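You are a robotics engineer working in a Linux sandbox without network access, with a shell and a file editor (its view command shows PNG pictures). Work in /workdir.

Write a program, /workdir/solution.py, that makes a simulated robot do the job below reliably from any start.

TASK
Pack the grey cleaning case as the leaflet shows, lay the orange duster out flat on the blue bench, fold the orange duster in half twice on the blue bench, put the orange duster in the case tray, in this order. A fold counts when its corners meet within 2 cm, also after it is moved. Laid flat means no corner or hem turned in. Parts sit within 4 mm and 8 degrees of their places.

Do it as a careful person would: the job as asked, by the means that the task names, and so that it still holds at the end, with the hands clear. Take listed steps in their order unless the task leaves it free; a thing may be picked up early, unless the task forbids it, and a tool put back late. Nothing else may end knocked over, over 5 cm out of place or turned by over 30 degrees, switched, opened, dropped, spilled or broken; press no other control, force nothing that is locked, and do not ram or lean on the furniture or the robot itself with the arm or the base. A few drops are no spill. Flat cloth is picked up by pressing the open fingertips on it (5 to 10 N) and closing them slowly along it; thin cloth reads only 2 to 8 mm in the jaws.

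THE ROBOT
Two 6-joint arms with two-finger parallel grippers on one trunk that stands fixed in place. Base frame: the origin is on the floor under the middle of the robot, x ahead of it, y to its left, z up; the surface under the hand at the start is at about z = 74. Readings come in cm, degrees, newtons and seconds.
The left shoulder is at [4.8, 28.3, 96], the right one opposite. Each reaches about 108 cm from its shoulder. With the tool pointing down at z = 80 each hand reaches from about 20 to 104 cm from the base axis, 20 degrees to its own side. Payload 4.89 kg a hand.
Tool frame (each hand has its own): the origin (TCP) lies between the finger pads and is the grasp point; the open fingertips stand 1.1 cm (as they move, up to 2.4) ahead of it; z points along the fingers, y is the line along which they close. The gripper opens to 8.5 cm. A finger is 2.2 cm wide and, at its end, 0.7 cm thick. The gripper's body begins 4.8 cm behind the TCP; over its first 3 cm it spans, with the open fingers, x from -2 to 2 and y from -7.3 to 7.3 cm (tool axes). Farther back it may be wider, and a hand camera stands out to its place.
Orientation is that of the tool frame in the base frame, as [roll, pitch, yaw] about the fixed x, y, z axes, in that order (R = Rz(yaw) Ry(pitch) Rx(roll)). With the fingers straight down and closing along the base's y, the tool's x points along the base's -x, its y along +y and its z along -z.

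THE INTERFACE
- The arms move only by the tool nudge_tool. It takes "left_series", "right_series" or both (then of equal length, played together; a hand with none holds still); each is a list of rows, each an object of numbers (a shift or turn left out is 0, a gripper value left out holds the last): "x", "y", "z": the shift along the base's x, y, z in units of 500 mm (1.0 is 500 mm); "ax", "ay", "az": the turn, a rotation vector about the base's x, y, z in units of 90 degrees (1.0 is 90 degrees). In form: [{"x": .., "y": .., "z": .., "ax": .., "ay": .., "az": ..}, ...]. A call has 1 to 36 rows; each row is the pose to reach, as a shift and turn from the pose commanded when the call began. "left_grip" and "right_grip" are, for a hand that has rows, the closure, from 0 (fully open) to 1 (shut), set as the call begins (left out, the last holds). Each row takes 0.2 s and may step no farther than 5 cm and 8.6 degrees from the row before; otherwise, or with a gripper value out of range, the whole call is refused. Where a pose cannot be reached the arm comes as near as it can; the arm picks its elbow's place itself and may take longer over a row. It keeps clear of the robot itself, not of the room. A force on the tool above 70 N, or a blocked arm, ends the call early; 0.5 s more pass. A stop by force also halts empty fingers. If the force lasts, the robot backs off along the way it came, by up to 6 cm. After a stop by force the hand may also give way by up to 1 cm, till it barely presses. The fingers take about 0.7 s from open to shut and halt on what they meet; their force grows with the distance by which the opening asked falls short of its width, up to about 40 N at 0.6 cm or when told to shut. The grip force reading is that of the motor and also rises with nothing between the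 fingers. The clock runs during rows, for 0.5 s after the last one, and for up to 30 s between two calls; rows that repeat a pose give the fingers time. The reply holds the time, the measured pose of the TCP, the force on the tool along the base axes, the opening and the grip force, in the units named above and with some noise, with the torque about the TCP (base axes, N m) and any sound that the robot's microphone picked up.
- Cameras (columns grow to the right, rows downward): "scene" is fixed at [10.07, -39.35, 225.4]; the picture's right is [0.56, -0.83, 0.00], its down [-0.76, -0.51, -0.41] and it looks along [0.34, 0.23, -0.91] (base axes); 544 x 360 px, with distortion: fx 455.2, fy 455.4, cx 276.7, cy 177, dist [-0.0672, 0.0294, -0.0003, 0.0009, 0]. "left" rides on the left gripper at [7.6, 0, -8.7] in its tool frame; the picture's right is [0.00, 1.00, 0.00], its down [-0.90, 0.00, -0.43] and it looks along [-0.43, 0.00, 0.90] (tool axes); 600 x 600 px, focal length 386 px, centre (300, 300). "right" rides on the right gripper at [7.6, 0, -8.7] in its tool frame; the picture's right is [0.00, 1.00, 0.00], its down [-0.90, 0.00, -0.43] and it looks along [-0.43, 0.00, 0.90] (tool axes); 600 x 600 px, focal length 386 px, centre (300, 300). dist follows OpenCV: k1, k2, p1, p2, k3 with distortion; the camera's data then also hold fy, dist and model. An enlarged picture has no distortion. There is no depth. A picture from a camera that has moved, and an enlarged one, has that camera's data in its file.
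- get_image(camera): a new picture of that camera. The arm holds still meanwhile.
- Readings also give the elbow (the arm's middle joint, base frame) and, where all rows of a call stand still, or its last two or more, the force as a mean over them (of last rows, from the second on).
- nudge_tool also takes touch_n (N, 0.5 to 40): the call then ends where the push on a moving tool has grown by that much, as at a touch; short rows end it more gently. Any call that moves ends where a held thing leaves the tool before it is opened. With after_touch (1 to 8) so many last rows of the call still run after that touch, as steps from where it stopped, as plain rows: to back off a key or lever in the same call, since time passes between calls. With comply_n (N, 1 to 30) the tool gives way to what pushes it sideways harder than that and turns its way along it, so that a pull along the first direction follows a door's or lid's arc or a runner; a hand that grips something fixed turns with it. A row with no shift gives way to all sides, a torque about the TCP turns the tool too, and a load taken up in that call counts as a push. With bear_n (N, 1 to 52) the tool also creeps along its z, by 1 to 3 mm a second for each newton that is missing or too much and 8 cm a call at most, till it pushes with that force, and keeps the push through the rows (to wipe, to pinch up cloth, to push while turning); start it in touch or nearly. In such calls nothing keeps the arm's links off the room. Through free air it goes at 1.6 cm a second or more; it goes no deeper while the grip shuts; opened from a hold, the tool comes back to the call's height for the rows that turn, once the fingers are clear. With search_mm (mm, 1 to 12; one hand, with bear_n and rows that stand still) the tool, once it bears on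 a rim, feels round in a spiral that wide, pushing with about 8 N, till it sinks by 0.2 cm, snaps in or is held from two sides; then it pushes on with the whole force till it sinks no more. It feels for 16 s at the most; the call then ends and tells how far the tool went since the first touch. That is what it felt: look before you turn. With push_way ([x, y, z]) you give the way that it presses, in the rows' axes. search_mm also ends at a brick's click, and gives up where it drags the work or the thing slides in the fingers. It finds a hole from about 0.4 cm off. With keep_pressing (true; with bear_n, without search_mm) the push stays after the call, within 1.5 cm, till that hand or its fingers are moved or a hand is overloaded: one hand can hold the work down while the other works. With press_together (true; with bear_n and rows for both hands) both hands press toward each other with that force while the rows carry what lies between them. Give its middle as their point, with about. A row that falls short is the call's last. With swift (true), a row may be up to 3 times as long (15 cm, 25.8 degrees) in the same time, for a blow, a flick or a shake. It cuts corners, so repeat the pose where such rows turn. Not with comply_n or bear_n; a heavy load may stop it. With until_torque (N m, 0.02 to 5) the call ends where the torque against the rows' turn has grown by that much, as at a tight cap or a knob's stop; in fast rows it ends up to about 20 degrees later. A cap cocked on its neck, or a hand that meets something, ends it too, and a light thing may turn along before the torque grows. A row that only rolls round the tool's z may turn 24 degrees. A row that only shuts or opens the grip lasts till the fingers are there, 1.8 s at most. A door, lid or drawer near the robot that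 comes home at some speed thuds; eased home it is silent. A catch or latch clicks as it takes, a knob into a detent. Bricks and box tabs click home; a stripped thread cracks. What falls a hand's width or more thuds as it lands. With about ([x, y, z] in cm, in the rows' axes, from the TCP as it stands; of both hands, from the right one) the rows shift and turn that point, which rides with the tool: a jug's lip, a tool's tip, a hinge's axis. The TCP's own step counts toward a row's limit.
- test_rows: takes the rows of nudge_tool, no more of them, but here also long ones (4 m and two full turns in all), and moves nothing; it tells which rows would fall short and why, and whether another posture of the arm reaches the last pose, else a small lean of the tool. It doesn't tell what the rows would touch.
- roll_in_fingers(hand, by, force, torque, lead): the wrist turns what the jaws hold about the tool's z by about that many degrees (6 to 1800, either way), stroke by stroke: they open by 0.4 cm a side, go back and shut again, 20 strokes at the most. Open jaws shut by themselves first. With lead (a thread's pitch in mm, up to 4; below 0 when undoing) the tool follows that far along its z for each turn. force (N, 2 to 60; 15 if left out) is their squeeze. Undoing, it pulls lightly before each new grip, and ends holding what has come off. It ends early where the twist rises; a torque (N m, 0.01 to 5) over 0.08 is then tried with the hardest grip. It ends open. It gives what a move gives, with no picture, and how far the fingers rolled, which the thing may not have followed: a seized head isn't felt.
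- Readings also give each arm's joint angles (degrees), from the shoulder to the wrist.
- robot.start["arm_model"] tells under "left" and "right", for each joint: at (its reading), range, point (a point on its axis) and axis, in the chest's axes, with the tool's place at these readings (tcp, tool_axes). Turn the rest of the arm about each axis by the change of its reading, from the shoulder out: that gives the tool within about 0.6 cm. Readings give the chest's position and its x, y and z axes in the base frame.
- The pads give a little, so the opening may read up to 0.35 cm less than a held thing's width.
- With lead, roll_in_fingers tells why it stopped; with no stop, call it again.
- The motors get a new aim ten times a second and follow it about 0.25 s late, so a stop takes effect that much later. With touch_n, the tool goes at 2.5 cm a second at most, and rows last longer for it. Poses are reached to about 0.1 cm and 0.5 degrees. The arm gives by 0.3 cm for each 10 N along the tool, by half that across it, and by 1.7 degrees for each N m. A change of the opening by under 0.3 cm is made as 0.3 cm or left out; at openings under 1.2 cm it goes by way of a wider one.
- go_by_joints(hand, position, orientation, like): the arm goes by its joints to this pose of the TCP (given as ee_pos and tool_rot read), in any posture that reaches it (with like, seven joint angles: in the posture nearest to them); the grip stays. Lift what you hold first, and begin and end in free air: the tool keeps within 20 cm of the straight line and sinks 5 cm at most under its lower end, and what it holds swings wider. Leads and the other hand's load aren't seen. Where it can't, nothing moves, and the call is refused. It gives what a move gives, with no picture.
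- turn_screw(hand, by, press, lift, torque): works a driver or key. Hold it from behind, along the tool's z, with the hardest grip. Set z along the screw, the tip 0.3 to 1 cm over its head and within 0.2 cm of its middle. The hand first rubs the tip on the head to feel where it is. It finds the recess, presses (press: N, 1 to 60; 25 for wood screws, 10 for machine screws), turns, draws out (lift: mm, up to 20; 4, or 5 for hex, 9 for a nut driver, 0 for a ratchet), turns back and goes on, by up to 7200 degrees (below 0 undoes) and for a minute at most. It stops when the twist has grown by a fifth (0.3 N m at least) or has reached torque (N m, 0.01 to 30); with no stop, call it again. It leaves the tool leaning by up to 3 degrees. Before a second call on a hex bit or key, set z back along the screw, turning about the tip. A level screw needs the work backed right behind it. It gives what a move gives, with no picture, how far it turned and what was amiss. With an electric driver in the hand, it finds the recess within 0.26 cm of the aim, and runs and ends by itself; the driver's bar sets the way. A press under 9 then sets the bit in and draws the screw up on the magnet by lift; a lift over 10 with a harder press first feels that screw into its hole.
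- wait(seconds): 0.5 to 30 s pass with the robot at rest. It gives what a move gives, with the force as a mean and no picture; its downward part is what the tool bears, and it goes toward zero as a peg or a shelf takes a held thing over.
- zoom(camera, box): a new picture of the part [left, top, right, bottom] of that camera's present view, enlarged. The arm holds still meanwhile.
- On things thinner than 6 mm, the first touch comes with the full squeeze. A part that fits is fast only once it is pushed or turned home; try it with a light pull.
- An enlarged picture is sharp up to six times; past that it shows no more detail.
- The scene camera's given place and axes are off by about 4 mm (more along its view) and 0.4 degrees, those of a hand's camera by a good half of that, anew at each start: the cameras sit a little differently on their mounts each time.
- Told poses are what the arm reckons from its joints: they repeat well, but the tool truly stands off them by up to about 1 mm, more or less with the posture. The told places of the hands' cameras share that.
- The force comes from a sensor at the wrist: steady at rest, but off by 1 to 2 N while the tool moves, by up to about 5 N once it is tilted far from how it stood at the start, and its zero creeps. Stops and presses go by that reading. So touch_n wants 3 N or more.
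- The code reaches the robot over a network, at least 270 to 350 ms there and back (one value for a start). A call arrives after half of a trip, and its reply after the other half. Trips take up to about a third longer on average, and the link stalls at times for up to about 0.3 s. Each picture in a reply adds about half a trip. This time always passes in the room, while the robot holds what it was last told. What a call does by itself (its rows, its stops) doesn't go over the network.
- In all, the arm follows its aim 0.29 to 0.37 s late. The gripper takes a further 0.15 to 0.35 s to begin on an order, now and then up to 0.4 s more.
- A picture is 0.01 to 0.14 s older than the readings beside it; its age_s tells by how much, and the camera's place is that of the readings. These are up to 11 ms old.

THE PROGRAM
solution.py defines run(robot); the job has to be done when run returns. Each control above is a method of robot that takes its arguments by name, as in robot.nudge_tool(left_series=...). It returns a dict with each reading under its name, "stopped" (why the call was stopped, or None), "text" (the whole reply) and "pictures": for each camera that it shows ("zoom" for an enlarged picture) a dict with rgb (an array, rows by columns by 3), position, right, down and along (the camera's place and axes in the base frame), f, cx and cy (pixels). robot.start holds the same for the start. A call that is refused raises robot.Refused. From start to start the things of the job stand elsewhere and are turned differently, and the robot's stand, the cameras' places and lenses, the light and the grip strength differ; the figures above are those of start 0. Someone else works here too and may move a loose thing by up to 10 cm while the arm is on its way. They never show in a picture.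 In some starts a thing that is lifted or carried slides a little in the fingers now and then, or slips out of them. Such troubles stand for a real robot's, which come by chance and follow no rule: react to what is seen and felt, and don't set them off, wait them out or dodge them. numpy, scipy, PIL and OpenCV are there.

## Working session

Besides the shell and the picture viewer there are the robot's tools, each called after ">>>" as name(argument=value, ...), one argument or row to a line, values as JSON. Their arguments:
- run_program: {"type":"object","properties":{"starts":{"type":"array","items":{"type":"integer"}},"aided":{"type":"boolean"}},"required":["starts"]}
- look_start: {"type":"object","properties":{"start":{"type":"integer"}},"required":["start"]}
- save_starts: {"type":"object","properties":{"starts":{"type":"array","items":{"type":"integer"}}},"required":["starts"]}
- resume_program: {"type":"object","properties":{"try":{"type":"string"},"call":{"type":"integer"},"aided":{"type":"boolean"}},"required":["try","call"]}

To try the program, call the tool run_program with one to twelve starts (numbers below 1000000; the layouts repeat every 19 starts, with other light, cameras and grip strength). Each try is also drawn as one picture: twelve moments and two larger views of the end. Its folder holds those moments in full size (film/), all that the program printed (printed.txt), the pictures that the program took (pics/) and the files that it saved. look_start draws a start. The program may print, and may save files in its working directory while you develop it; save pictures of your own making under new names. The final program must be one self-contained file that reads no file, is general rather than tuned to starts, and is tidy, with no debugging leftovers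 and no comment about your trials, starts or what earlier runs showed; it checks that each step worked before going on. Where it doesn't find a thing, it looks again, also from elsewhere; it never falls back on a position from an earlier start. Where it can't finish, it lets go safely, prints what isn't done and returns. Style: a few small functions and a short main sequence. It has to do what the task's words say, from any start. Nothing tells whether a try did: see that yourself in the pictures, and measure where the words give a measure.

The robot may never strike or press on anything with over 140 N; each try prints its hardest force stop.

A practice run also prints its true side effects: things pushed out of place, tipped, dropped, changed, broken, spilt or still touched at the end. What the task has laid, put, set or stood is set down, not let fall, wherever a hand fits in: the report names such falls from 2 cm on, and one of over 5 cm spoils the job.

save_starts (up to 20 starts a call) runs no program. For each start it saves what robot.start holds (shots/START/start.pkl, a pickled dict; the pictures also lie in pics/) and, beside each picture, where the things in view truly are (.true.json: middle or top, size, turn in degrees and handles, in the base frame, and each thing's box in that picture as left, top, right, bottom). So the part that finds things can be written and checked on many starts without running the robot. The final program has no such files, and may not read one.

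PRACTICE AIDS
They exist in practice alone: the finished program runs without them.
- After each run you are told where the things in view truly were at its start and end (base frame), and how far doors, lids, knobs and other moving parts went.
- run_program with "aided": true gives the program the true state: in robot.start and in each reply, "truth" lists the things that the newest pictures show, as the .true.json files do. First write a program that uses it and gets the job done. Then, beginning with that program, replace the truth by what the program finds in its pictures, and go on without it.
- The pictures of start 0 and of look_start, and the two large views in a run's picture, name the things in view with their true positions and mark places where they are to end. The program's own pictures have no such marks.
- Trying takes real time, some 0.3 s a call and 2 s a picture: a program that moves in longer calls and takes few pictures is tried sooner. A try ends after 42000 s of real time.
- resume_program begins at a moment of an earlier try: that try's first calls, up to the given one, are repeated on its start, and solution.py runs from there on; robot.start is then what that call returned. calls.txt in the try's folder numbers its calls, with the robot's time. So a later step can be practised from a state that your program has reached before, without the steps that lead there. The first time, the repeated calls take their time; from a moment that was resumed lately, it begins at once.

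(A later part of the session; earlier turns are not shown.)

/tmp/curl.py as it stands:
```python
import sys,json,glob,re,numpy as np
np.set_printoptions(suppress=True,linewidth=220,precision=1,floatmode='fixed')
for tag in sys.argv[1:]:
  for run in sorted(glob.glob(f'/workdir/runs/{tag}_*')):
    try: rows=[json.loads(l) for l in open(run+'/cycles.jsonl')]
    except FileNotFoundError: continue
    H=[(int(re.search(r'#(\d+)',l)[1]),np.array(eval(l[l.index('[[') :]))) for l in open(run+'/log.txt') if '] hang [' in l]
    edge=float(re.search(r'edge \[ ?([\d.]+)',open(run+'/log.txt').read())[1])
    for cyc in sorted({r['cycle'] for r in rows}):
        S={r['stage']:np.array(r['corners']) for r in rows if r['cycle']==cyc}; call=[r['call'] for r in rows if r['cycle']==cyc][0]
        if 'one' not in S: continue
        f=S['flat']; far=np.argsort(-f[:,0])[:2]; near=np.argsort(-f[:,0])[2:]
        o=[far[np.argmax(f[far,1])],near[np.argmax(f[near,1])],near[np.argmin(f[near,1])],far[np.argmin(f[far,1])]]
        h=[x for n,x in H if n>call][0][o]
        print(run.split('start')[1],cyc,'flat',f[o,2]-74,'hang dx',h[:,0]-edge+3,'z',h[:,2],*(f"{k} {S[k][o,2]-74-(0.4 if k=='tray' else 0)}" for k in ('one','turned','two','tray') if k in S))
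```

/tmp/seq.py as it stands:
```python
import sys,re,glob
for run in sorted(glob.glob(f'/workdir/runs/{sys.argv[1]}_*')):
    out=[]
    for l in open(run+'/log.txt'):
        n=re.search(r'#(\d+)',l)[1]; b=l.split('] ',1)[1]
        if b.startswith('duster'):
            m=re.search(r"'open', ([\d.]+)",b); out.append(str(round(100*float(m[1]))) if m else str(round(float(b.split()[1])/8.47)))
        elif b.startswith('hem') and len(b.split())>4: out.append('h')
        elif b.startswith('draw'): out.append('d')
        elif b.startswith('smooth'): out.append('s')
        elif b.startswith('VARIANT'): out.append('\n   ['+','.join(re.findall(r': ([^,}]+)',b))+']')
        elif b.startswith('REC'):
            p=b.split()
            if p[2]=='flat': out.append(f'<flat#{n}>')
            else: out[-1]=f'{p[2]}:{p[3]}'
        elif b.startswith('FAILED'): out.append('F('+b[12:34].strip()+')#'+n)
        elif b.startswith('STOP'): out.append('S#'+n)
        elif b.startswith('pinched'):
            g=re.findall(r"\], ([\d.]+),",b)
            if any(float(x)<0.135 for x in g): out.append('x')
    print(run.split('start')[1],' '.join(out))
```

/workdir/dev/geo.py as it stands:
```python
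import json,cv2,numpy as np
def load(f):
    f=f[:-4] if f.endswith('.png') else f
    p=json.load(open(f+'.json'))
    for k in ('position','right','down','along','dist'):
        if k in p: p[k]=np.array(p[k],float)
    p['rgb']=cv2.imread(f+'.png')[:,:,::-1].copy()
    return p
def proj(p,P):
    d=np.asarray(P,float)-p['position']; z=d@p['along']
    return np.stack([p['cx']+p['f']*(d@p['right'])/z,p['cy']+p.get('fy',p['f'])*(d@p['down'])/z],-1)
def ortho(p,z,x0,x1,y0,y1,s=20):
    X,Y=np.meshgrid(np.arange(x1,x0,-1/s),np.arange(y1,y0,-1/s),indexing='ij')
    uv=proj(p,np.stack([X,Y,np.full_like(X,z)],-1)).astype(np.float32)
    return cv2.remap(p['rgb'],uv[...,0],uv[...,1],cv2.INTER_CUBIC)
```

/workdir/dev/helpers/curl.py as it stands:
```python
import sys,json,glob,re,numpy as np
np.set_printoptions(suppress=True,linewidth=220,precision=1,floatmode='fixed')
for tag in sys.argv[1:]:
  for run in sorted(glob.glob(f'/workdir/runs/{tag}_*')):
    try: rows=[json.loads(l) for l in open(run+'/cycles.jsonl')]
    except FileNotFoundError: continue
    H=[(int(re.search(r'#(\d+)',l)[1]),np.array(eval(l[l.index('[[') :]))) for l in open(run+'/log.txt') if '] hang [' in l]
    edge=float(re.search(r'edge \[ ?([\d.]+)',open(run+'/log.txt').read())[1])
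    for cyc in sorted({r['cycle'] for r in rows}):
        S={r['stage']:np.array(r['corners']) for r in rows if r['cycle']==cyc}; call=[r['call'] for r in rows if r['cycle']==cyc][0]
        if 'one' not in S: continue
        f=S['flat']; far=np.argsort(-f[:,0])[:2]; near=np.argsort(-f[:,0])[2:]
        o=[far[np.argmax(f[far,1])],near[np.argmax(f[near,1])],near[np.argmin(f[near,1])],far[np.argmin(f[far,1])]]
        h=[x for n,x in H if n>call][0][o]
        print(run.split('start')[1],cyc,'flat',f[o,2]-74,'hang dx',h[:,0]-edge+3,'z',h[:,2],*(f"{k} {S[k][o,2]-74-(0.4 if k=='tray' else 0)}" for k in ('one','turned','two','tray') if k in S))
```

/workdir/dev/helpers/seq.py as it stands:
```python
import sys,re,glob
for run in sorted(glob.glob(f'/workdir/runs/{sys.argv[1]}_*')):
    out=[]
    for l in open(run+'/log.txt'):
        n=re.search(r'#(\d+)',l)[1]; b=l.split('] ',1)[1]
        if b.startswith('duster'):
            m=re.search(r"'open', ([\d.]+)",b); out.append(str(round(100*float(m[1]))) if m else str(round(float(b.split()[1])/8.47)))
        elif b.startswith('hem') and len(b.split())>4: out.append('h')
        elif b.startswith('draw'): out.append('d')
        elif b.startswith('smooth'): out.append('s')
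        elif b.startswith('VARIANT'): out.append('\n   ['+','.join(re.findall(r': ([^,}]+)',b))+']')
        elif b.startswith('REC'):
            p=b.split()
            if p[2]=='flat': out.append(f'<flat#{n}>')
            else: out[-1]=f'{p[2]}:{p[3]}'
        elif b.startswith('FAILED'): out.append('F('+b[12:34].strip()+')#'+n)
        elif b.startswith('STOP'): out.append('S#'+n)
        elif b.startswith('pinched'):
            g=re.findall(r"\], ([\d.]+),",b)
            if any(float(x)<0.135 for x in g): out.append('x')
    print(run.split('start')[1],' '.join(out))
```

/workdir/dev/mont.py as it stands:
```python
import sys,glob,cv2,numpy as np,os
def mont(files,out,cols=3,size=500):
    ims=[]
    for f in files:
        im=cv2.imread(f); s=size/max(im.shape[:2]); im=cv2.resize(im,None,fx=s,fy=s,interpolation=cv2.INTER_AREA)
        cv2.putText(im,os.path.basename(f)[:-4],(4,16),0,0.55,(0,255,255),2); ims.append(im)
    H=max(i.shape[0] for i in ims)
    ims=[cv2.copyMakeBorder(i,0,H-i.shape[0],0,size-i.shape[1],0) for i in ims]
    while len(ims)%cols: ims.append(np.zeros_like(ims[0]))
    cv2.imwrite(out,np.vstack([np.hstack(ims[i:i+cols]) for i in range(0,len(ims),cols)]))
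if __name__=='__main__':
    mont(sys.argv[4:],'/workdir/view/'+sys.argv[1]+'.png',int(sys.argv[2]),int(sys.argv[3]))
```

>>> run_program(
  starts=[76,77,78,79,80,81,82,83,84,85,86,87],
  aided=true,
)

```text
start 76: the program ran to its end; ended at 668 s after 274 calls; force stops 0; side effects: none; picture: runs/077_start76/film.png
truly, at the start (base frame, cm): contact cleaner can middle [36.7, 38.3, 80.2], turned 99.0 degrees; swab tube middle [36.3, 12.9, 78.4], turned 127.0 degrees; polish jar middle [40.7, -2.4, 76.7], turned -133.0 degrees; dusting brush middle [48.4, 22.5, 74.8], turned -128.0 degrees; spirit bottle middle [43.9, 13.0, 78.1], turned -72.0 degrees; dial oil vial middle [49.8, -7.9, 77.9], turned -105.0 degrees; orange duster middle [60.5, 20.9, 75.8], its own corners [[56.3, 20.9, 74.1], [57.4, 9.4, 74.7], [54.6, 17.8, 76.2], [69.0, 28.7, 74.1]], 22% lying open; blue bench top [69.8, -13.5, 74.0], turned -90.0 degrees; case tray top [49.7, -44.0, 74.4], turned -90.0 degrees; grey cleaning case middle [53.3, -44.0, 75.8], turned -90.0 degrees; leaflet middle [87.8, -42.9, 87.3], turned -101.0 degrees
truly, at the end (base frame, cm): contact cleaner can middle [63.6, -34.5, 80.8], turned -155.0 degrees; swab tube middle [63.6, -38.9, 79.0], turned 170.0 degrees; polish jar middle [63.7, -43.3, 77.4], turned -133.0 degrees; dusting brush middle [63.8, -47.4, 80.7], turned -90.0 degrees; spirit bottle middle [63.6, -50.9, 78.7], turned -72.0 degrees; dial oil vial middle [63.6, -54.6, 78.5], turned -105.0 degrees; orange duster middle [48.8, -42.5, 74.8], its own corners [[42.3, -34.9, 74.8], [42.3, -35.4, 75.1], [42.5, -35.2, 74.5], [42.5, -35.1, 74.7]], 26% lying open; blue bench top [69.8, -13.5, 74.0], turned -90.0 degrees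; case tray top [49.8, -44.0, 74.4], turned -90.0 degrees; grey cleaning case middle [53.4, -44.0, 75.8], turned -90.0 degrees
Done: the case is packed and the folded duster lies in its tray.

start 77: the program ran to its end; ended at 1399 s after 526 calls; force stops 0; side effects: none; picture: runs/077_start77/film.png
truly, at the start (base frame, cm): contact cleaner can middle [49.5, 24.0, 80.2], turned -93.0 degrees; swab tube middle [60.4, 14.9, 78.4], turned -42.0 degrees; polish jar middle [41.0, 25.6, 76.7], turned 8.0 degrees; dusting brush middle [50.6, 35.9, 74.8], turned -91.0 degrees; spirit bottle middle [42.7, 39.6, 78.1], turned -165.0 degrees; dial oil vial middle [40.6, 17.8, 77.9], turned -119.0 degrees; orange duster middle [66.6, 31.3, 76.0], its own corners [[61.9, 30.1, 74.1], [69.9, 23.9, 74.1], [62.1, 25.6, 79.4], [71.8, 44.1, 74.3]], 24% lying open; blue bench top [69.8, 1.5, 74.0], turned -90.0 degrees; case tray top [49.7, -29.0, 74.4], turned -90.0 degrees; grey cleaning case middle [53.3, -29.0, 75.8], turned -90.0 degrees; leaflet middle [86.7, -23.3, 87.3], turned -72.0 degrees
truly, at the end (base frame, cm): contact cleaner can middle [63.4, -18.7, 80.8], turned -123.0 degrees; swab tube middle [63.5, -23.4, 79.0], turned -42.0 degrees; polish jar middle [63.5, -27.7, 77.4], turned 10.0 degrees; dusting brush middle [63.5, -31.8, 80.7], turned -90.0 degrees; spirit bottle middle [63.6, -35.2, 78.7], turned -30.0 degrees; dial oil vial middle [63.6, -38.9, 78.5], turned -121.0 degrees; orange duster middle [48.3, -26.2, 74.9], its own corners [[41.2, -19.4, 75.4], [42.6, -19.1, 75.4], [42.2, -18.9, 74.9], [41.1, -20.4, 76.0]], 26% lying open; blue bench top [69.8, 1.5, 74.0], turned -90.0 degrees; case tray top [49.6, -28.4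, 74.4], turned -90.0 degrees; grey cleaning case middle [53.2, -28.4, 75.8], turned -90.0 degrees
Done: the case is packed and the folded duster lies in its tray.

start 78: the program ran to its end; ended at 2507 s after 973 calls; force stops 0; side effects: none; picture: runs/077_start78/film.png
truly, at the start (base frame, cm): contact cleaner can middle [41.8, 33.7, 80.2], turned -60.0 degrees; swab tube middle [52.1, 53.1, 78.4], turned 15.0 degrees; polish jar middle [61.9, 11.4, 76.7], turned 29.0 degrees; dusting brush middle [47.6, 27.3, 74.8], turned -87.0 degrees; spirit bottle middle [54.4, 41.4, 78.1], turned -16.0 degrees; dial oil vial middle [40.9, 16.1, 77.9], turned -107.0 degrees; orange duster middle [67.4, 33.3, 76.5], its own corners [[62.6, 30.2, 74.1], [68.0, 20.9, 74.1], [62.4, 31.7, 79.4], [72.1, 44.1, 74.1]], 20% lying open; blue bench top [69.8, 1.5, 74.0], turned -90.0 degrees; case tray top [49.7, -29.0, 74.4], turned -90.0 degrees; grey cleaning case middle [53.3, -29.0, 75.8], turned -90.0 degrees; leaflet middle [85.0, -32.7, 87.3], turned -89.0 degrees
truly, at the end (base frame, cm): contact cleaner can middle [63.4, -19.4, 80.8], turned -106.0 degrees; swab tube middle [63.5, -24.0, 79.0], turned 11.0 degrees; polish jar middle [63.5, -28.3, 77.4], turned 34.0 degrees; dusting brush middle [63.3, -32.3, 80.7], turned -91.0 degrees; spirit bottle middle [63.4, -36.0, 78.7], turned -17.0 degrees; dial oil vial middle [63.3, -39.6, 78.5], turned 174.0 degrees; orange duster middle [48.8, -26.5, 74.8], its own corners [[41.9, -19.7, 74.6], [41.9, -19.9, 74.5], [41.2, -20.3, 74.9], [41.5, -20.1, 74.8]], 27% lying open; blue bench top [69.8, 1.5, 74.0], turned -90.0 degrees; case tray top [49.5, -28.9, 74.4], turned -91.0 degrees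; grey cleaning case middle [53.1, -29.0, 75.8], turned -91.0 degrees
Done: the case is packed and the folded duster lies in its tray.

start 79: the program ran to its end; ended at 803 s after 329 calls; force stops 0; side effects: pressed on door wall with the arm or base; picture: runs/077_start79/film.png
truly, at the start (base frame, cm): contact cleaner can middle [49.1, 33.6, 80.2], turned -89.0 degrees; swab tube middle [44.9, 0.9, 78.4], turned 133.0 degrees; polish jar middle [57.0, 7.4, 76.7], turned 74.0 degrees; dusting brush middle [56.8, 24.8, 74.8], turned -117.0 degrees; spirit bottle middle [50.3, 40.6, 78.1], turned 8.0 degrees; dial oil vial middle [51.6, 16.1, 77.9], turned -91.0 degrees; orange duster middle [69.6, 23.5, 76.1], its own corners [[65.3, 21.3, 74.1], [71.4, 15.5, 74.1], [63.8, 23.5, 74.7], [72.0, 34.8, 74.1]], 23% lying open; blue bench top [74.8, -3.5, 74.0], turned -90.0 degrees; case tray top [54.7, -34.0, 74.4], turned -90.0 degrees; grey cleaning case middle [58.3, -34.0, 75.8], turned -90.0 degrees; leaflet middle [87.1, -39.0, 87.3], turned -87.0 degrees
truly, at the end (base frame, cm): contact cleaner can middle [68.6, -24.4, 80.8], turned -47.0 degrees; swab tube middle [68.5, -29.0, 79.0], turned 132.0 degrees; polish jar middle [68.6, -33.3, 77.4], turned 75.0 degrees; dusting brush middle [68.7, -37.3, 80.7], turned -90.0 degrees; spirit bottle middle [68.6, -40.8, 78.7], turned 8.0 degrees; dial oil vial middle [68.6, -44.5, 78.5], turned -91.0 degrees; orange duster middle [54.0, -31.5, 74.8], its own corners [[46.7, -24.9, 74.6], [46.8, -25.4, 74.5], [46.5, -25.4, 74.9], [46.8, -25.0, 74.8]], 26% lying open; blue bench top [74.8, -3.5, 74.0], turned -90.0 degrees; case tray top [54.7, -34.0, 74.4], turned -90.0 degrees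; grey cleaning case middle [58.3, -34.0, 75.8], turned -90.0 degrees; leaflet middle [87.1, -39.0, 87.3], turned -87.0 degrees
Done: the case is packed and the folded duster lies in its tray.

start 80: the program ran to its end; ended at 811 s after 318 calls; force stops 0; side effects: pressed on door wall with the arm or base; picture: runs/077_start80/film.png
truly, at the start (base frame, cm): contact cleaner can middle [41.2, 48.8, 80.2], turned 16.0 degrees; swab tube middle [57.1, 14.3, 78.4], turned 71.0 degrees; polish jar middle [53.2, 8.3, 76.7], turned 114.0 degrees; dusting brush middle [52.2, 35.9, 74.8], turned -76.0 degrees; spirit bottle middle [44.1, 38.8, 78.1], turned 20.0 degrees; dial oil vial middle [54.1, 27.3, 77.9], turned -90.0 degrees; orange duster middle [65.6, 38.1, 76.1], its own corners [[61.2, 39.3, 74.1], [64.4, 28.3, 74.1], [59.3, 35.7, 76.6], [73.4, 48.2, 74.5]], 20% lying open; blue bench top [69.8, 1.5, 74.0], turned -90.0 degrees; case tray top [49.7, -29.0, 74.4], turned -90.0 degrees; leaflet middle [79.4, -28.3, 87.3], turned -91.0 degrees; grey cleaning case middle [53.3, -29.0, 75.8], turned -90.0 degrees
truly, at the end (base frame, cm): contact cleaner can middle [63.9, -18.7, 80.8], turned 30.0 degrees; swab tube middle [63.8, -23.2, 79.0], turned 71.0 degrees; polish jar middle [63.7, -27.5, 77.4], turned 114.0 degrees; dusting brush middle [63.5, -31.6, 80.7], turned -92.0 degrees; spirit bottle middle [63.5, -35.2, 78.7], turned 154.0 degrees; dial oil vial middle [63.4, -38.8, 78.5], turned -136.0 degrees; orange duster middle [48.8, -26.6, 74.8], its own corners [[42.5, -18.9, 74.8], [42.6, -19.5, 75.3], [42.7, -19.3, 74.5], [42.7, -19.1, 74.7]], 26% lying open; blue bench top [69.8, 1.5, 74.0], turned -90.0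 degrees; case tray top [49.7, -28.0, 74.4], turned -91.0 degrees; grey cleaning case middle [53.3, -28.1, 75.8], turned -91.0 degrees; leaflet middle [79.7, -28.4, 87.3], turned -92.0 degrees
Done: the case is packed and the folded duster lies in its tray.

start 81: the program ran to its end; ended at 810 s after 320 calls; force stops 0; side effects: none; picture: runs/077_start81/film.png
truly, at the start (base frame, cm): contact cleaner can middle [65.4, 51.2, 80.2], turned 158.0 degrees; swab tube middle [65.3, 19.1, 78.4], turned 90.0 degrees; polish jar middle [48.8, 25.1, 76.7], turned 86.0 degrees; dusting brush middle [54.9, 38.2, 74.8], turned -110.0 degrees; spirit bottle middle [63.1, 9.5, 78.1], turned -180.0 degrees; dial oil vial middle [65.3, 24.9, 77.9], turned -127.0 degrees; orange duster middle [72.8, 34.3, 76.2], its own corners [[67.3, 34.0, 74.1], [72.2, 23.7, 74.1], [67.5, 34.7, 78.0], [78.5, 45.2, 74.1]], 20% lying open; blue bench top [79.8, 1.5, 74.0], turned -90.0 degrees; case tray top [59.7, -29.0, 74.4], turned -90.0 degrees; grey cleaning case middle [63.3, -29.0, 75.8], turned -90.0 degrees; leaflet middle [92.7, -29.9, 87.3], turned -95.0 degrees
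truly, at the end (base frame, cm): contact cleaner can middle [73.5, -19.4, 80.8], turned 158.0 degrees; swab tube middle [73.5, -24.0, 79.0], turned 60.0 degrees; polish jar middle [73.5, -28.2, 77.4], turned 86.0 degrees; dusting brush middle [73.5, -32.2, 80.7], turned -89.0 degrees; spirit bottle middle [73.4, -35.8, 78.7], turned -179.0 degrees; dial oil vial middle [73.5, -39.5, 78.5], turned -142.0 degrees; orange duster middle [58.8, -27.2, 74.8], its own corners [[51.8, -20.2, 74.9], [52.0, -20.8, 76.0], [52.1, -20.0, 74.5], [52.1, -19.9, 74.8]], 26% lying open; blue bench top [79.8, 1.5, 74.0], turned -90.0 degrees; case tray top [59.6, -29.0, 74.4], turned -90.0 degrees; grey cleaning case middle [63.2, -29.0, 75.8], turned -90.0 degrees; leaflet middle [92.7, -29.9, 87.3], turned -95.0 degrees
Done: the case is packed and the folded duster lies in its tray.

start 82: the program ran to its end; ended at 1044 s after 416 calls; force stops 0; side effects: none; picture: runs/077_start82/film.png
truly, at the start (base frame, cm): contact cleaner can middle [70.4, 41.8, 80.2], turned 47.0 degrees; swab tube middle [66.6, 11.9, 78.4], turned 165.0 degrees; polish jar middle [56.5, 39.6, 76.7], turned -58.0 degrees; dusting brush middle [69.3, 27.7, 74.8], turned -85.0 degrees; spirit bottle middle [58.3, 20.2, 78.1], turned -130.0 degrees; dial oil vial middle [63.1, 1.7, 77.9], turned -122.0 degrees; orange duster middle [79.5, 34.2, 76.2], its own corners [[73.8, 33.9, 74.1], [78.8, 23.9, 74.1], [74.2, 30.8, 76.8], [86.4, 45.2, 74.1]], 23% lying open; blue bench top [84.8, -3.5, 74.0], turned -90.0 degrees; case tray top [64.7, -34.0, 74.4], turned -90.0 degrees; grey cleaning case middle [68.3, -34.0, 75.8], turned -90.0 degrees
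truly, at the end (base frame, cm): contact cleaner can middle [78.7, -24.3, 80.8], turned 92.0 degrees; swab tube middle [78.5, -28.9, 79.0], turned 167.0 degrees; polish jar middle [78.7, -33.3, 77.4], turned -56.0 degrees; dusting brush middle [78.6, -37.4, 80.7], turned -90.0 degrees; spirit bottle middle [78.7, -40.9, 78.7], turned -130.0 degrees; orange duster middle [63.3, -32.6, 74.8], its own corners [[57.0, -25.1, 76.2], [56.7, -26.1, 74.5], [56.7, -25.7, 75.2], [57.1, -25.1, 75.9]], 26% lying open; blue bench top [84.8, -3.5, 74.0], turned -90.0 degrees; case tray top [64.7, -34.0, 74.4], turned -90.0 degrees; grey cleaning case middle [68.3, -34.0, 75.8], turned -90.0 degrees
Done: the case is packed and the folded duster lies in its tray.

start 83: the program ran to its end; ended at 969 s after 383 calls; force stops 0; side effects: none; picture: runs/077_start83/film.png
truly, at the start (base frame, cm): contact cleaner can middle [44.6, 37.1, 80.2], turned 149.0 degrees; swab tube middle [46.9, 2.7, 78.4], turned -166.0 degrees; polish jar middle [62.2, 43.2, 76.7], turned -166.0 degrees; dusting brush middle [54.9, 20.3, 74.8], turned -118.0 degrees; spirit bottle middle [54.6, 6.5, 78.1], turned 24.0 degrees; dial oil vial middle [46.7, 14.8, 77.9], turned -79.0 degrees; orange duster middle [64.7, 29.7, 75.8], its own corners [[59.8, 30.9, 74.1], [63.5, 21.6, 74.1], [65.0, 20.3, 76.6], [71.5, 43.4, 74.1]], 26% lying open; blue bench top [74.8, -3.5, 74.0], turned -90.0 degrees; case tray top [54.7, -34.0, 74.4], turned -90.0 degrees; grey cleaning case middle [58.3, -34.0, 75.8], turned -90.0 degrees; leaflet middle [88.5, -29.1, 87.3], turned -94.0 degrees
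truly, at the end (base frame, cm): contact cleaner can middle [68.6, -23.8, 80.8], turned -95.0 degrees; swab tube middle [68.6, -28.3, 79.0], turned -149.0 degrees; polish jar middle [68.6, -32.7, 77.4], turned -136.0 degrees; dusting brush middle [68.6, -36.7, 80.7], turned -90.0 degrees; spirit bottle middle [68.6, -40.3, 78.7], turned 23.0 degrees; dial oil vial middle [68.5, -43.9, 78.5], turned -79.0 degrees; orange duster middle [53.2, -31.9, 74.8], its own corners [[47.7, -24.0, 74.5], [47.1, -24.7, 75.2], [47.0, -23.9, 74.9], [47.4, -24.2, 74.8]], 26% lying open; blue bench top [74.8, -3.5, 74.0], turned -90.0 degrees; case tray top [54.6, -33.3, 74.4], turned -90.0 degrees; grey cleaning case middle [58.2, -33.3, 75.8], turned -90.0 degrees
Done: the case is packed and the folded duster lies in its tray.

start 84: the program ran to its end; ended at 825 s after 327 calls; force stops 0; side effects: pressed on door wall with the arm or base; picture: runs/077_start84/film.png
truly, at the start (base frame, cm): contact cleaner can middle [57.0, 30.1, 80.2], turned 4.0 degrees; swab tube middle [57.6, 1.8, 78.4], turned -130.0 degrees; polish jar middle [56.9, 40.9, 76.7], turned 18.0 degrees; dusting brush middle [65.6, 30.0, 74.8], turned -78.0 degrees; spirit bottle middle [71.0, 39.5, 78.1], turned 9.0 degrees; dial oil vial middle [58.2, -4.0, 77.9], turned -83.0 degrees; orange duster middle [79.9, 22.9, 75.6], its own corners [[75.7, 23.4, 74.1], [78.6, 13.8, 74.1], [72.0, 23.4, 74.1], [89.0, 33.4, 74.1]], 23% lying open; blue bench top [84.8, -8.5, 74.0], turned -90.0 degrees; case tray top [64.7, -39.0, 74.4], turned -90.0 degrees; grey cleaning case middle [68.3, -39.0, 75.8], turned -90.0 degrees
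truly, at the end (base frame, cm): contact cleaner can middle [78.6, -29.4, 80.8], turned 139.0 degrees; swab tube middle [78.6, -33.9, 79.0], turned -130.0 degrees; polish jar middle [78.6, -38.3, 77.4], turned 18.0 degrees; dusting brush middle [78.7, -42.3, 80.7], turned -90.0 degrees; spirit bottle middle [78.6, -45.9, 78.7], turned 10.0 degrees; dial oil vial middle [78.6, -49.5, 78.5], turned -83.0 degrees; orange duster middle [63.3, -37.1, 74.8], its own corners [[56.7, -29.7, 74.8], [57.0, -29.8, 74.6], [57.0, -29.8, 74.5], [56.6, -30.1, 75.0]], 26% lying open; blue bench top [84.8, -8.5, 74.0], turned -90.0 degrees; case tray top [64.7, -39.0, 74.4], turned -90.0 degrees; grey cleaning case middle [68.3, -39.0, 75.8], turned -90.0 degrees
Done: the case is packed and the folded duster lies in its tray.

start 85: the program ran to its end; ended at 783 s after 316 calls; force stops 0; side effects: none; picture: runs/077_start85/film.png
truly, at the start (base frame, cm): contact cleaner can middle [37.2, 42.9, 80.2], turned -151.0 degrees; swab tube middle [47.2, 30.1, 78.4], turned 97.0 degrees; polish jar middle [48.7, -7.9, 76.7], turned -124.0 degrees; dusting brush middle [36.8, 19.3, 74.8], turned -76.0 degrees; spirit bottle middle [40.2, 3.6, 78.1], turned 159.0 degrees; dial oil vial middle [36.3, -4.8, 77.9], turned -75.0 degrees; orange duster middle [63.4, 23.4, 75.8], its own corners [[58.0, 24.2, 74.1], [58.5, 13.0, 74.3], [62.9, 25.0, 76.2], [71.5, 34.2, 74.2]], 26% lying open; blue bench top [64.8, -8.5, 74.0], turned -90.0 degrees; case tray top [44.7, -39.0, 74.4], turned -90.0 degrees; leaflet middle [79.0, -42.1, 87.3], turned -78.0 degrees; grey cleaning case middle [48.3, -39.0, 75.8], turned -90.0 degrees
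truly, at the end (base frame, cm): contact cleaner can middle [58.6, -29.3, 80.8], turned -151.0 degrees; swab tube middle [58.7, -33.9, 79.0], turned 67.0 degrees; polish jar middle [58.7, -38.3, 77.4], turned -123.0 degrees; dusting brush middle [58.7, -42.3, 80.7], turned -90.0 degrees; spirit bottle middle [58.8, -45.9, 78.7], turned 160.0 degrees; dial oil vial middle [58.7, -49.5, 78.5], turned -76.0 degrees; orange duster middle [43.9, -37.3, 74.8], its own corners [[37.0, -30.3, 75.5], [37.6, -30.5, 74.5], [37.4, -30.0, 74.7], [37.1, -30.0, 75.3]], 27% lying open; blue bench top [64.8, -8.5, 74.0], turned -90.0 degrees; case tray top [44.7, -39.0, 74.4], turned -90.0 degrees; grey cleaning case middle [48.3, -39.0, 75.8], turned -90.0 degrees; leaflet middle [79.0, -42.1, 87.3], turned -78.0 degrees
Done: the case is packed and the folded duster lies in its tray.

start 86: the program ran to its end; ended at 787 s after 317 calls; force stops 0; side effects: none; picture: runs/077_start86/film.png
truly, at the start (base frame, cm): contact cleaner can middle [56.8, 49.1, 80.2], turned 7.0 degrees; swab tube middle [69.9, 5.7, 78.4], turned -34.0 degrees; polish jar middle [63.2, 19.3, 76.7], turned -94.0 degrees; dusting brush middle [61.7, 30.0, 74.8], turned -69.0 degrees; spirit bottle middle [49.0, 36.7, 78.1], turned 24.0 degrees; dial oil vial middle [62.4, 13.0, 77.9], turned -126.0 degrees; orange duster middle [75.5, 38.8, 75.8], its own corners [[70.4, 38.1, 74.1], [74.9, 27.7, 74.1], [69.8, 33.9, 75.5], [83.6, 49.5, 74.7]], 26% lying open; blue bench top [79.8, 1.5, 74.0], turned -90.0 degrees; case tray top [59.7, -29.0, 74.4], turned -90.0 degrees; grey cleaning case middle [63.3, -29.0, 75.8], turned -90.0 degrees
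truly, at the end (base frame, cm): contact cleaner can middle [73.7, -19.4, 80.8], turned 8.0 degrees; swab tube middle [73.6, -24.0, 79.0], turned -35.0 degrees; polish jar middle [73.6, -28.3, 77.4], turned -124.0 degrees; dusting brush middle [73.7, -32.2, 80.7], turned -90.0 degrees; spirit bottle middle [73.6, -35.9, 78.7], turned 159.0 degrees; orange duster middle [58.6, -27.7, 74.8], its own corners [[52.7, -20.0, 74.8], [52.7, -20.6, 75.3], [52.9, -20.0, 74.5], [52.9, -20.1, 74.7]], 26% lying open; blue bench top [79.8, 1.5, 74.0], turned -90.0 degrees; case tray top [59.7, -29.0, 74.4], turned -90.0 degrees; grey cleaning case middle [63.3, -29.0, 75.8], turned -90.0 degrees; leaflet middle [92.5, -30.8, 87.3], turned -100.0 degrees
Done: the case is packed and the folded duster lies in its tray.

start 87: the program ran to its end; ended at 2399 s after 910 calls; force stops 0; side effects: none; picture: runs/077_start87/film.png
truly, at the start (base frame, cm): contact cleaner can middle [53.3, 28.5, 80.2], turned 115.0 degrees; swab tube middle [57.6, -3.9, 78.4], turned -156.0 degrees; polish jar middle [53.9, 8.9, 76.7], turned 18.0 degrees; dusting brush middle [62.6, 19.9, 74.8], turned -67.0 degrees; spirit bottle middle [69.9, 38.0, 78.1], turned 137.0 degrees; dial oil vial middle [56.1, -8.8, 77.9], turned -98.0 degrees; orange duster middle [75.5, 21.9, 76.3], its own corners [[70.4, 20.7, 74.1], [76.4, 11.8, 74.1], [75.9, 14.3, 79.2], [80.3, 35.0, 74.1]], 22% lying open; blue bench top [79.8, -13.5, 74.0], turned -90.0 degrees; case tray top [59.7, -44.0, 74.4], turned -90.0 degrees; grey cleaning case middle [63.3, -44.0, 75.8], turned -90.0 degrees; leaflet middle [94.7, -38.6, 87.3], turned -78.0 degrees
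truly, at the end (base frame, cm): contact cleaner can middle [73.6, -34.4, 80.8], turned 70.0 degrees; swab tube middle [73.6, -39.0, 79.0], turned -79.0 degrees; polish jar middle [73.5, -43.3, 77.4], turned 14.0 degrees; dusting brush middle [73.6, -47.3, 80.7], turned -90.0 degrees; spirit bottle middle [73.6, -50.9, 78.7], turned 142.0 degrees; dial oil vial middle [73.5, -54.6, 78.5], turned -101.0 degrees; orange duster middle [58.4, -41.7, 74.8], its own corners [[51.0, -35.2, 75.3], [51.7, -35.8, 74.6], [50.9, -36.0, 76.5], [50.9, -35.8, 75.3]], 26% lying open; blue bench top [79.8, -13.5, 74.0], turned -90.0 degrees; case tray top [59.7, -44.0, 74.4], turned -90.0 degrees; grey cleaning case middle [63.3, -44.0, 75.8], turned -90.0 degrees
Done: the case is packed and the folded duster lies in its tray.
```

```bash
cd /workdir; python3 /tmp/seq.py 077 | cut -c1-600; python3 /tmp/curl.py 077 | cut -c1-230; grep -h "END" runs/077_*/log.txt | tr '\n' ' '
```

```text
76 
   [] 22 d 36 h 83 h 80 98 s 98 <flat#191> one:0.5 turned:0.7 two:0.7 slid:0.8 tray:0.7 S#272 S#274
77 
   [] 24 d 47 h 39 h d 37 h x x 30 d 33 d 51 h 50 h 43 h 43 d 31 d 43 h 31 d 50 h 50 h x 43 h 37 d 54 h 45 h 61 h 80 h 85 h 75 99 s 99 <flat#444> one:1.9 turned:1.9 two:2.0 slid:2.1 tray:2.2 S#523 S#525
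78 S#67 F(polish jar did not get)#67 S#150 F(dial oil vial did not)#150 S#167 F(dial oil vial did not)#168 S#196 F(dial oil vial did not)#196 
   [] 20 d 48 h x 50 h 37 h x 31 d 52 h 86 h 75 95 h 80 h 76 96 h 83 h 75 96 h 81 h 75 96 h 80 d S#472 F(duster slipped out of)#472 46 h 80 h 80 h 78 97 h 82 h 77 95 h 80 h 77 95 h 82 h 75 95 h 76 93 d x 61 h 65 h 84 h 78 96 h 81 h 77 94 h 81 h 77 94 h 81 h 77 94 h 82 99 s 99 <flat#893> one:0.4 turned:0.5 two:0.8 slid:0.9 tray:1.0 S#970 S#972
79 F(contact cleaner can sl)#21 
   [] 23 d 58 h 54 h 91 h 91 h 78 100 s 100 <flat#248> one:0.4 turned:0.9 two:0.5 slid:1.1 tray:0.6 S#325 S#327 S#329
80 
   [] 20 d 42 h 47 h x x x F(fingers did not pick u)#184 45 h 70 h 95 s 98 <flat#238> one:0.3 turned:0.9 two:1.1 slid:1.1 tray:0.8 S#315 S#317
81 
   [] 20 d 57 h 66 h 89 h 87 h 81 100 s 96 <flat#238> one:0.4 turned:1.1 two:1.3 slid:1.3 tray:1.7 S#317 S#319
82 
   [] 23 d 43 h 69 h 68 h x x 66 h 85 h 79 99 s 98 h x 89 h 78 100 s 100 <flat#333> one:0.9 turned:0.8 two:2.0 slid:2.2 tray:2.0 S#413 S#415
83 
   [] 26 d 25 d 53 h 45 h 33 d 45 h 38 h 53 h 87 h 83 h 80 98 s 100 <flat#301> one:0.7 turned:0.8 two:0.9 slid:0.9 tray:1.2 S#380 S#382
84 F(left hand missed the d)#87 
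   [] 23 d 39 h x 58 h 77 h 82 100 s 100 <flat#245> one:0.5 turned:0.6 two:0.7 slid:0.9 tray:0.7 S#324 S#326
85 
   [] 26 d 49 h 56 h 82 h 90 h 81 99 s 99 <flat#236> one:0.2 turned:0.5 two:0.9 slid:0.9 tray:1.2 S#314 S#316
86 
   [] 26 d 42 h 51 h 93 h 86 h 82 98 s 98 <flat#236> one:0.7 turned:1.3 two:0.9 slid:1.0 tray:1.0 S#314 S#316
87 S#38 F(swab tube did not get)#38 
   [] 22 d 32 d x 44 h 57 h x 81 h 67 87 h 76 87 h F(hands do not get to th)#290 87 h F(hands do not get to th)#302 87 h F(hands do not get to th)#308 87 h F(hands do not get to th)#320 87 h 75 88 h 77 96 h 83 h 75 96 h 82 h 82 98 h 80 96 h x 85 h 78 98 d x 60 h 71 h 82 h 78 91 h 88 h 83 97 h 87 h 82 96 h 84 h 78 97 h 87 h 83 97 h 84 d 40 h 37 h x 64 h x 76 h 81 98 s 98 <flat#825> one:1.9 turned:2.1 two:1.3 slid:2.2 tray:2.1 S#906 S#908 S#910
76 1 flat [0.1 0.1 0.1 0.1] hang dx [-0.4 -0.7 -1.3 -0.9] z [-3.0 -2.9 -3.0 -2.8] one [0.1 0.3 0.4 0.1] turned [ 0.1  0.3 -0.4 -1.1] two [0.1 0.3 0.4 0.7] tray [0.1 0.3 0.4 0.7]
77 1 flat [0.1 1.8 0.5 0.4] hang dx [-0.6 -2.4 -0.9  0.0] z [-2.4 -2.0 -3.0 -2.6] one [0.1 1.8 0.6 0.1] turned [ 0.1  1.8  0.0 -0.7] two [0.1 1.3 1.4 1.6] tray [0.5 1.0 1.0 1.6]
78 1 flat [0.1 0.1 0.1 0.1] hang dx [-0.5 -0.7 -0.8 -0.7] z [-3.1 -2.9 -2.9 -3.1] one [0.1 0.3 0.4 0.3] turned [ 0.1  0.3 -0.3 -0.5] two [0.1 0.2 0.4 0.4] tray [0.1 0.2 0.4 0.5]
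79 1 flat [0.4 0.1 0.3 0.1] hang dx [ 0.0 -0.8 -2.1 -0.8] z [-2.8 -3.0 -2.9 -3.0] one [0.1 0.2 0.7 0.4] turned [ 0.1  0.2  0.5 -0.4] two [0.1 0.3 0.4 0.5] tray [0.1 0.2 0.4 0.5]
80 1 flat [0.2 0.1 0.1 0.2] hang dx [-0.5 -1.2 -1.2 -0.1] z [-2.7 -2.7 -2.9 -2.7] one [0.1 0.3 0.3 0.1] turned [ 0.1  0.2  0.0 -0.9] two [0.1 0.3 0.4 1.2] tray [0.1 0.3 0.4 0.9]
81 1 flat [0.1 0.4 0.1 0.5] hang dx [-1.4 -1.6 -1.2  0.1] z [-2.8 -2.8 -3.2 -2.7] one [0.5 0.7 0.3 0.1] turned [ 0.6  0.7 -0.4 -1.3] two [0.3 0.4 0.6 1.4] tray [0.1 0.4 0.5 1.6]
82 1 flat [0.2 0.4 0.1 0.3] hang dx [-0.8 -1.4 -0.1  0.4] z [-2.8 -2.7 -2.6 -2.9] one [0.1 0.9 0.3 0.1] turned [ 0.1  0.9 -0.2 -0.7] two [0.1 0.6 1.3 1.5] tray [0.1 0.8 1.5 1.8]
83 1 flat [0.1 0.7 0.5 0.1] hang dx [-0.5 -1.7 -1.7 -1.5] z [-2.8 -2.9 -3.0 -2.6] one [0.6 1.0 0.7 0.1] turned [ 0.6  1.0  0.3 -0.4] two [0.2 0.4 0.6 0.9] tray [0.1 0.4 0.5 0.8]
84 1 flat [0.1 0.1 0.1 0.1] hang dx [-0.2 -0.5 -0.4  0.0] z [-3.2 -3.0 -3.0 -3.0] one [0.1 0.3 0.7 0.2] turned [ 0.1  0.3 -0.2 -0.8] two [0.1 0.3 0.4 0.8] tray [0.1 0.2 0.4 0.6]
85 1 flat [0.1 0.2 0.1 0.1] hang dx [-0.1 -0.4 -0.9 -0.8] z [-2.9 -2.8 -2.8 -2.9] one [0.1 0.2 0.3 0.1] turned [ 0.1  0.2  0.0 -0.5] two [0.1 0.2 0.7 0.8] tray [0.1 0.3 0.9 1.1]
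86 1 flat [0.5 0.1 0.4 0.2] hang dx [-0.3 -1.1 -1.6 -0.4] z [-2.9 -2.9 -3.0 -2.8] one [0.1 0.3 0.5 0.1] turned [ 0.1  0.3  0.1 -1.1] two [0.1 0.3 0.4 0.8] tray [0.1 0.3 0.4 0.9]
87 1 flat [0.5 0.5 1.3 0.1] hang dx [ 0.1 -1.3 -2.7 -0.5] z [-2.8 -3.1 -2.8 -3.1] one [0.1 1.0 2.0 0.7] turned [ 0.1  1.1  1.7 -0.1] two [0.1 0.3 0.4 1.4] tray [0.2 0.9 0.9 2.1]
[667s #274 r1526] END [1399s #526 r4459] END [2507s #973 r7124] END [802s #329 r1861] END [810s #318 r2084] END [810s #320 r1860] END [1044s #416 r2721] END [969s #383 r2610] END [825s #327 r1844] END [783s #316 r1866] END [787s #317 r1968] END [2399s #910 r6886] END 
```

```bash
cd /workdir; ls runs/077_start79; for s in 79 80 84; do grep -il "wall" runs/077_start$s/*; grep -i "wall" runs/077_start$s/texts.txt | head -3 | cut -c1-300; done; grep -l "wall" runs/*/*.txt 2>/dev/null | head
```

```text
calls.txt
cycles.jsonl
film
film.png
log.txt
pics
printed.txt
solution.py
texts.txt
truth.jsonl
runs/077_start79/solution.py
runs/077_start80/solution.py
runs/077_start84/solution.pygrep: runs/077_start79/film: Is a directory
grep: runs/077_start79/pics: Is a directory
grep: runs/077_start80/film: Is a directory
grep: runs/077_start80/pics: Is a directory
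grep: runs/077_start84/film: Is a directory
grep: runs/077_start84/pics: Is a directory
```

```bash
cd /workdir; for s in 79 80 84 76; do echo == $s; grep -E "STOP|slant" runs/077_start$s/log.txt | cut -c1-260; done; cat /tmp/wall.py; grep -A14 "^#327 " runs/077_start79/texts.txt | cut -c1-300
```

```text
== 79
[717s #294 r1552] slant two 45 [68.61, 9.93, 74.2]
[720s #296 r1554] slant two 45 [68.61, 9.93, 74.2]
[794s #324 r1855] slant tray 90 [46.12, -24.88, 74.6]
[798s #325 r1857] STOP stopped in row 6 (right hand): the arm was blocked (forearm on something outside)
[798s #326 r1858] slant tray 90 [46.12, -24.88, 74.6]
[800s #327 r1859] STOP stopped in row 3 (right hand): the arm was blocked (forearm on something outside)
[802s #329 r1861] STOP stopped in row 3 (right hand): the arm was blocked
== 80
[724s #283 r1792] slant two 45 [63.95, 15.62, 74.2]
[728s #285 r1795] slant two 45 [63.95, 15.62, 74.2]
[803s #314 r2078] slant tray 90 [42.34, -18.62, 74.6]
[807s #315 r2081] STOP stopped in row 6 (right hand): the arm was blocked (forearm on something outside)
[807s #316 r2081] slant tray 90 [42.34, -18.62, 74.6]
[809s #317 r2082] STOP stopped in row 3 (right hand): the arm was blocked
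== 84
[735s #292 r1530] slant two 45 [78.92, 7.79, 74.2]
[738s #294 r1533] slant two 45 [78.92, 7.79, 74.2]
[818s #323 r1839] slant tray 90 [56.34, -29.59, 74.6]
[821s #324 r1841] STOP stopped in row 6 (right hand): the arm was blocked (forearm on something outside)
[821s #325 r1842] slant tray 90 [56.34, -29.59, 74.6]
[823s #326 r1843] STOP stopped in row 4 (right hand): the arm was blocked (forearm on something outside)
== 76
[579s #237 r1217] slant two 45 [63.59, 7.72, 74.2]
[582s #239 r1220] slant two 45 [63.59, 7.72, 74.2]
[658s #269 r1520] slant tray 90 [42.32, -34.48, 74.6]
[662s #271 r1522] slant tray 90 [42.32, -34.48, 74.6]
[665s #272 r1524] STOP stopped in row 4 (right hand): the arm was blocked
[667s #274 r1526] STOP stopped in row 3 (right hand): the arm was blocked
import sys; sys.path.insert(0,'/workdir/dev')
from geo import *
ims=[]
for i,(bx,by) in {17:(69.8,-3.5),13:(74.8,-8.5),15:(84.8,-8.5),4:(69.8,1.5)}.items():
    p=load(f'../shots/{i}/pics/000_scene'); im=cv2.resize(np.clip(p['rgb']*1.3,0,255).astype(np.uint8)[:,:,::-1],None,fx=1.7,fy=1.7,interpolation=cv2.INTER_CUBIC)
    K=np.array([[p['f'],0,p['cx']],[0,p['fy'],p['cy']],[0,0,1]]); R=np.array([p['right'],p['down'],p['along']])
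    def pr(P): return (cv2.projectPoints((np.array(P,float)-p['position'])@R.T,np.zeros(3),np.zeros(3),K,p['dist'])[0][:,0]*1.7).astype(np.int32)
    for d,c in ((0,(0,0,255)),(10,(0,255,0)),(20,(255,0,0))):
        for q in pr([[bx+34+d/2,y,0] for y in range(0,120,10)]+[[x,by-61-d,0] for x in range(20,100,10)]+[[bx+36,by-61-d,z] for z in range(74,130,6)]): cv2.circle(im,tuple(map(int,q)),2,c,-1)
    ims.append(im)
cv2.imwrite('../view/a.png',np.vstack([np.hstack(ims[:2]),np.hstack(ims[2:])]))
#327 clock: 799.9
left_ee_pos: [46.02, 49.91, 116.07]
left_tool_rot: [180.0, 0.0, -179.9]
left_force: [0.0, -0.5, 0.4]
left_wrist_torque: [0.05, 0.0, 0.01]
left_finger_gap: 8.51
left_gripper_force: 0.0
left_joint angles: [-30.3, -14.3, 0.0, 99.8, 85.4, 90.0, -30.2]
left_elbow: [-2.7, 36.08, 137.19]
right_ee_pos: [45.98, -42.98, 95.89]
right_tool_rot: [-178.1, 30.4, -87.2]
right_force: [-0.3, 0.1, -0.3]
right_wrist_torque: [-0.01, -0.06, -0.03]
right_finger_gap: 8.51
right_gripper_force: 0.1
```

```bash
cd /workdir; L=""; for s in 77 82 87 81; do L="$L $(ls runs/077_start$s/pics/*zoom.png | sort -V | tail -7 | sed -n '1p;3p;5p;6p')"; done; python3 dev/mont.py a 4 400 $L
```

```text
(no output)
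```

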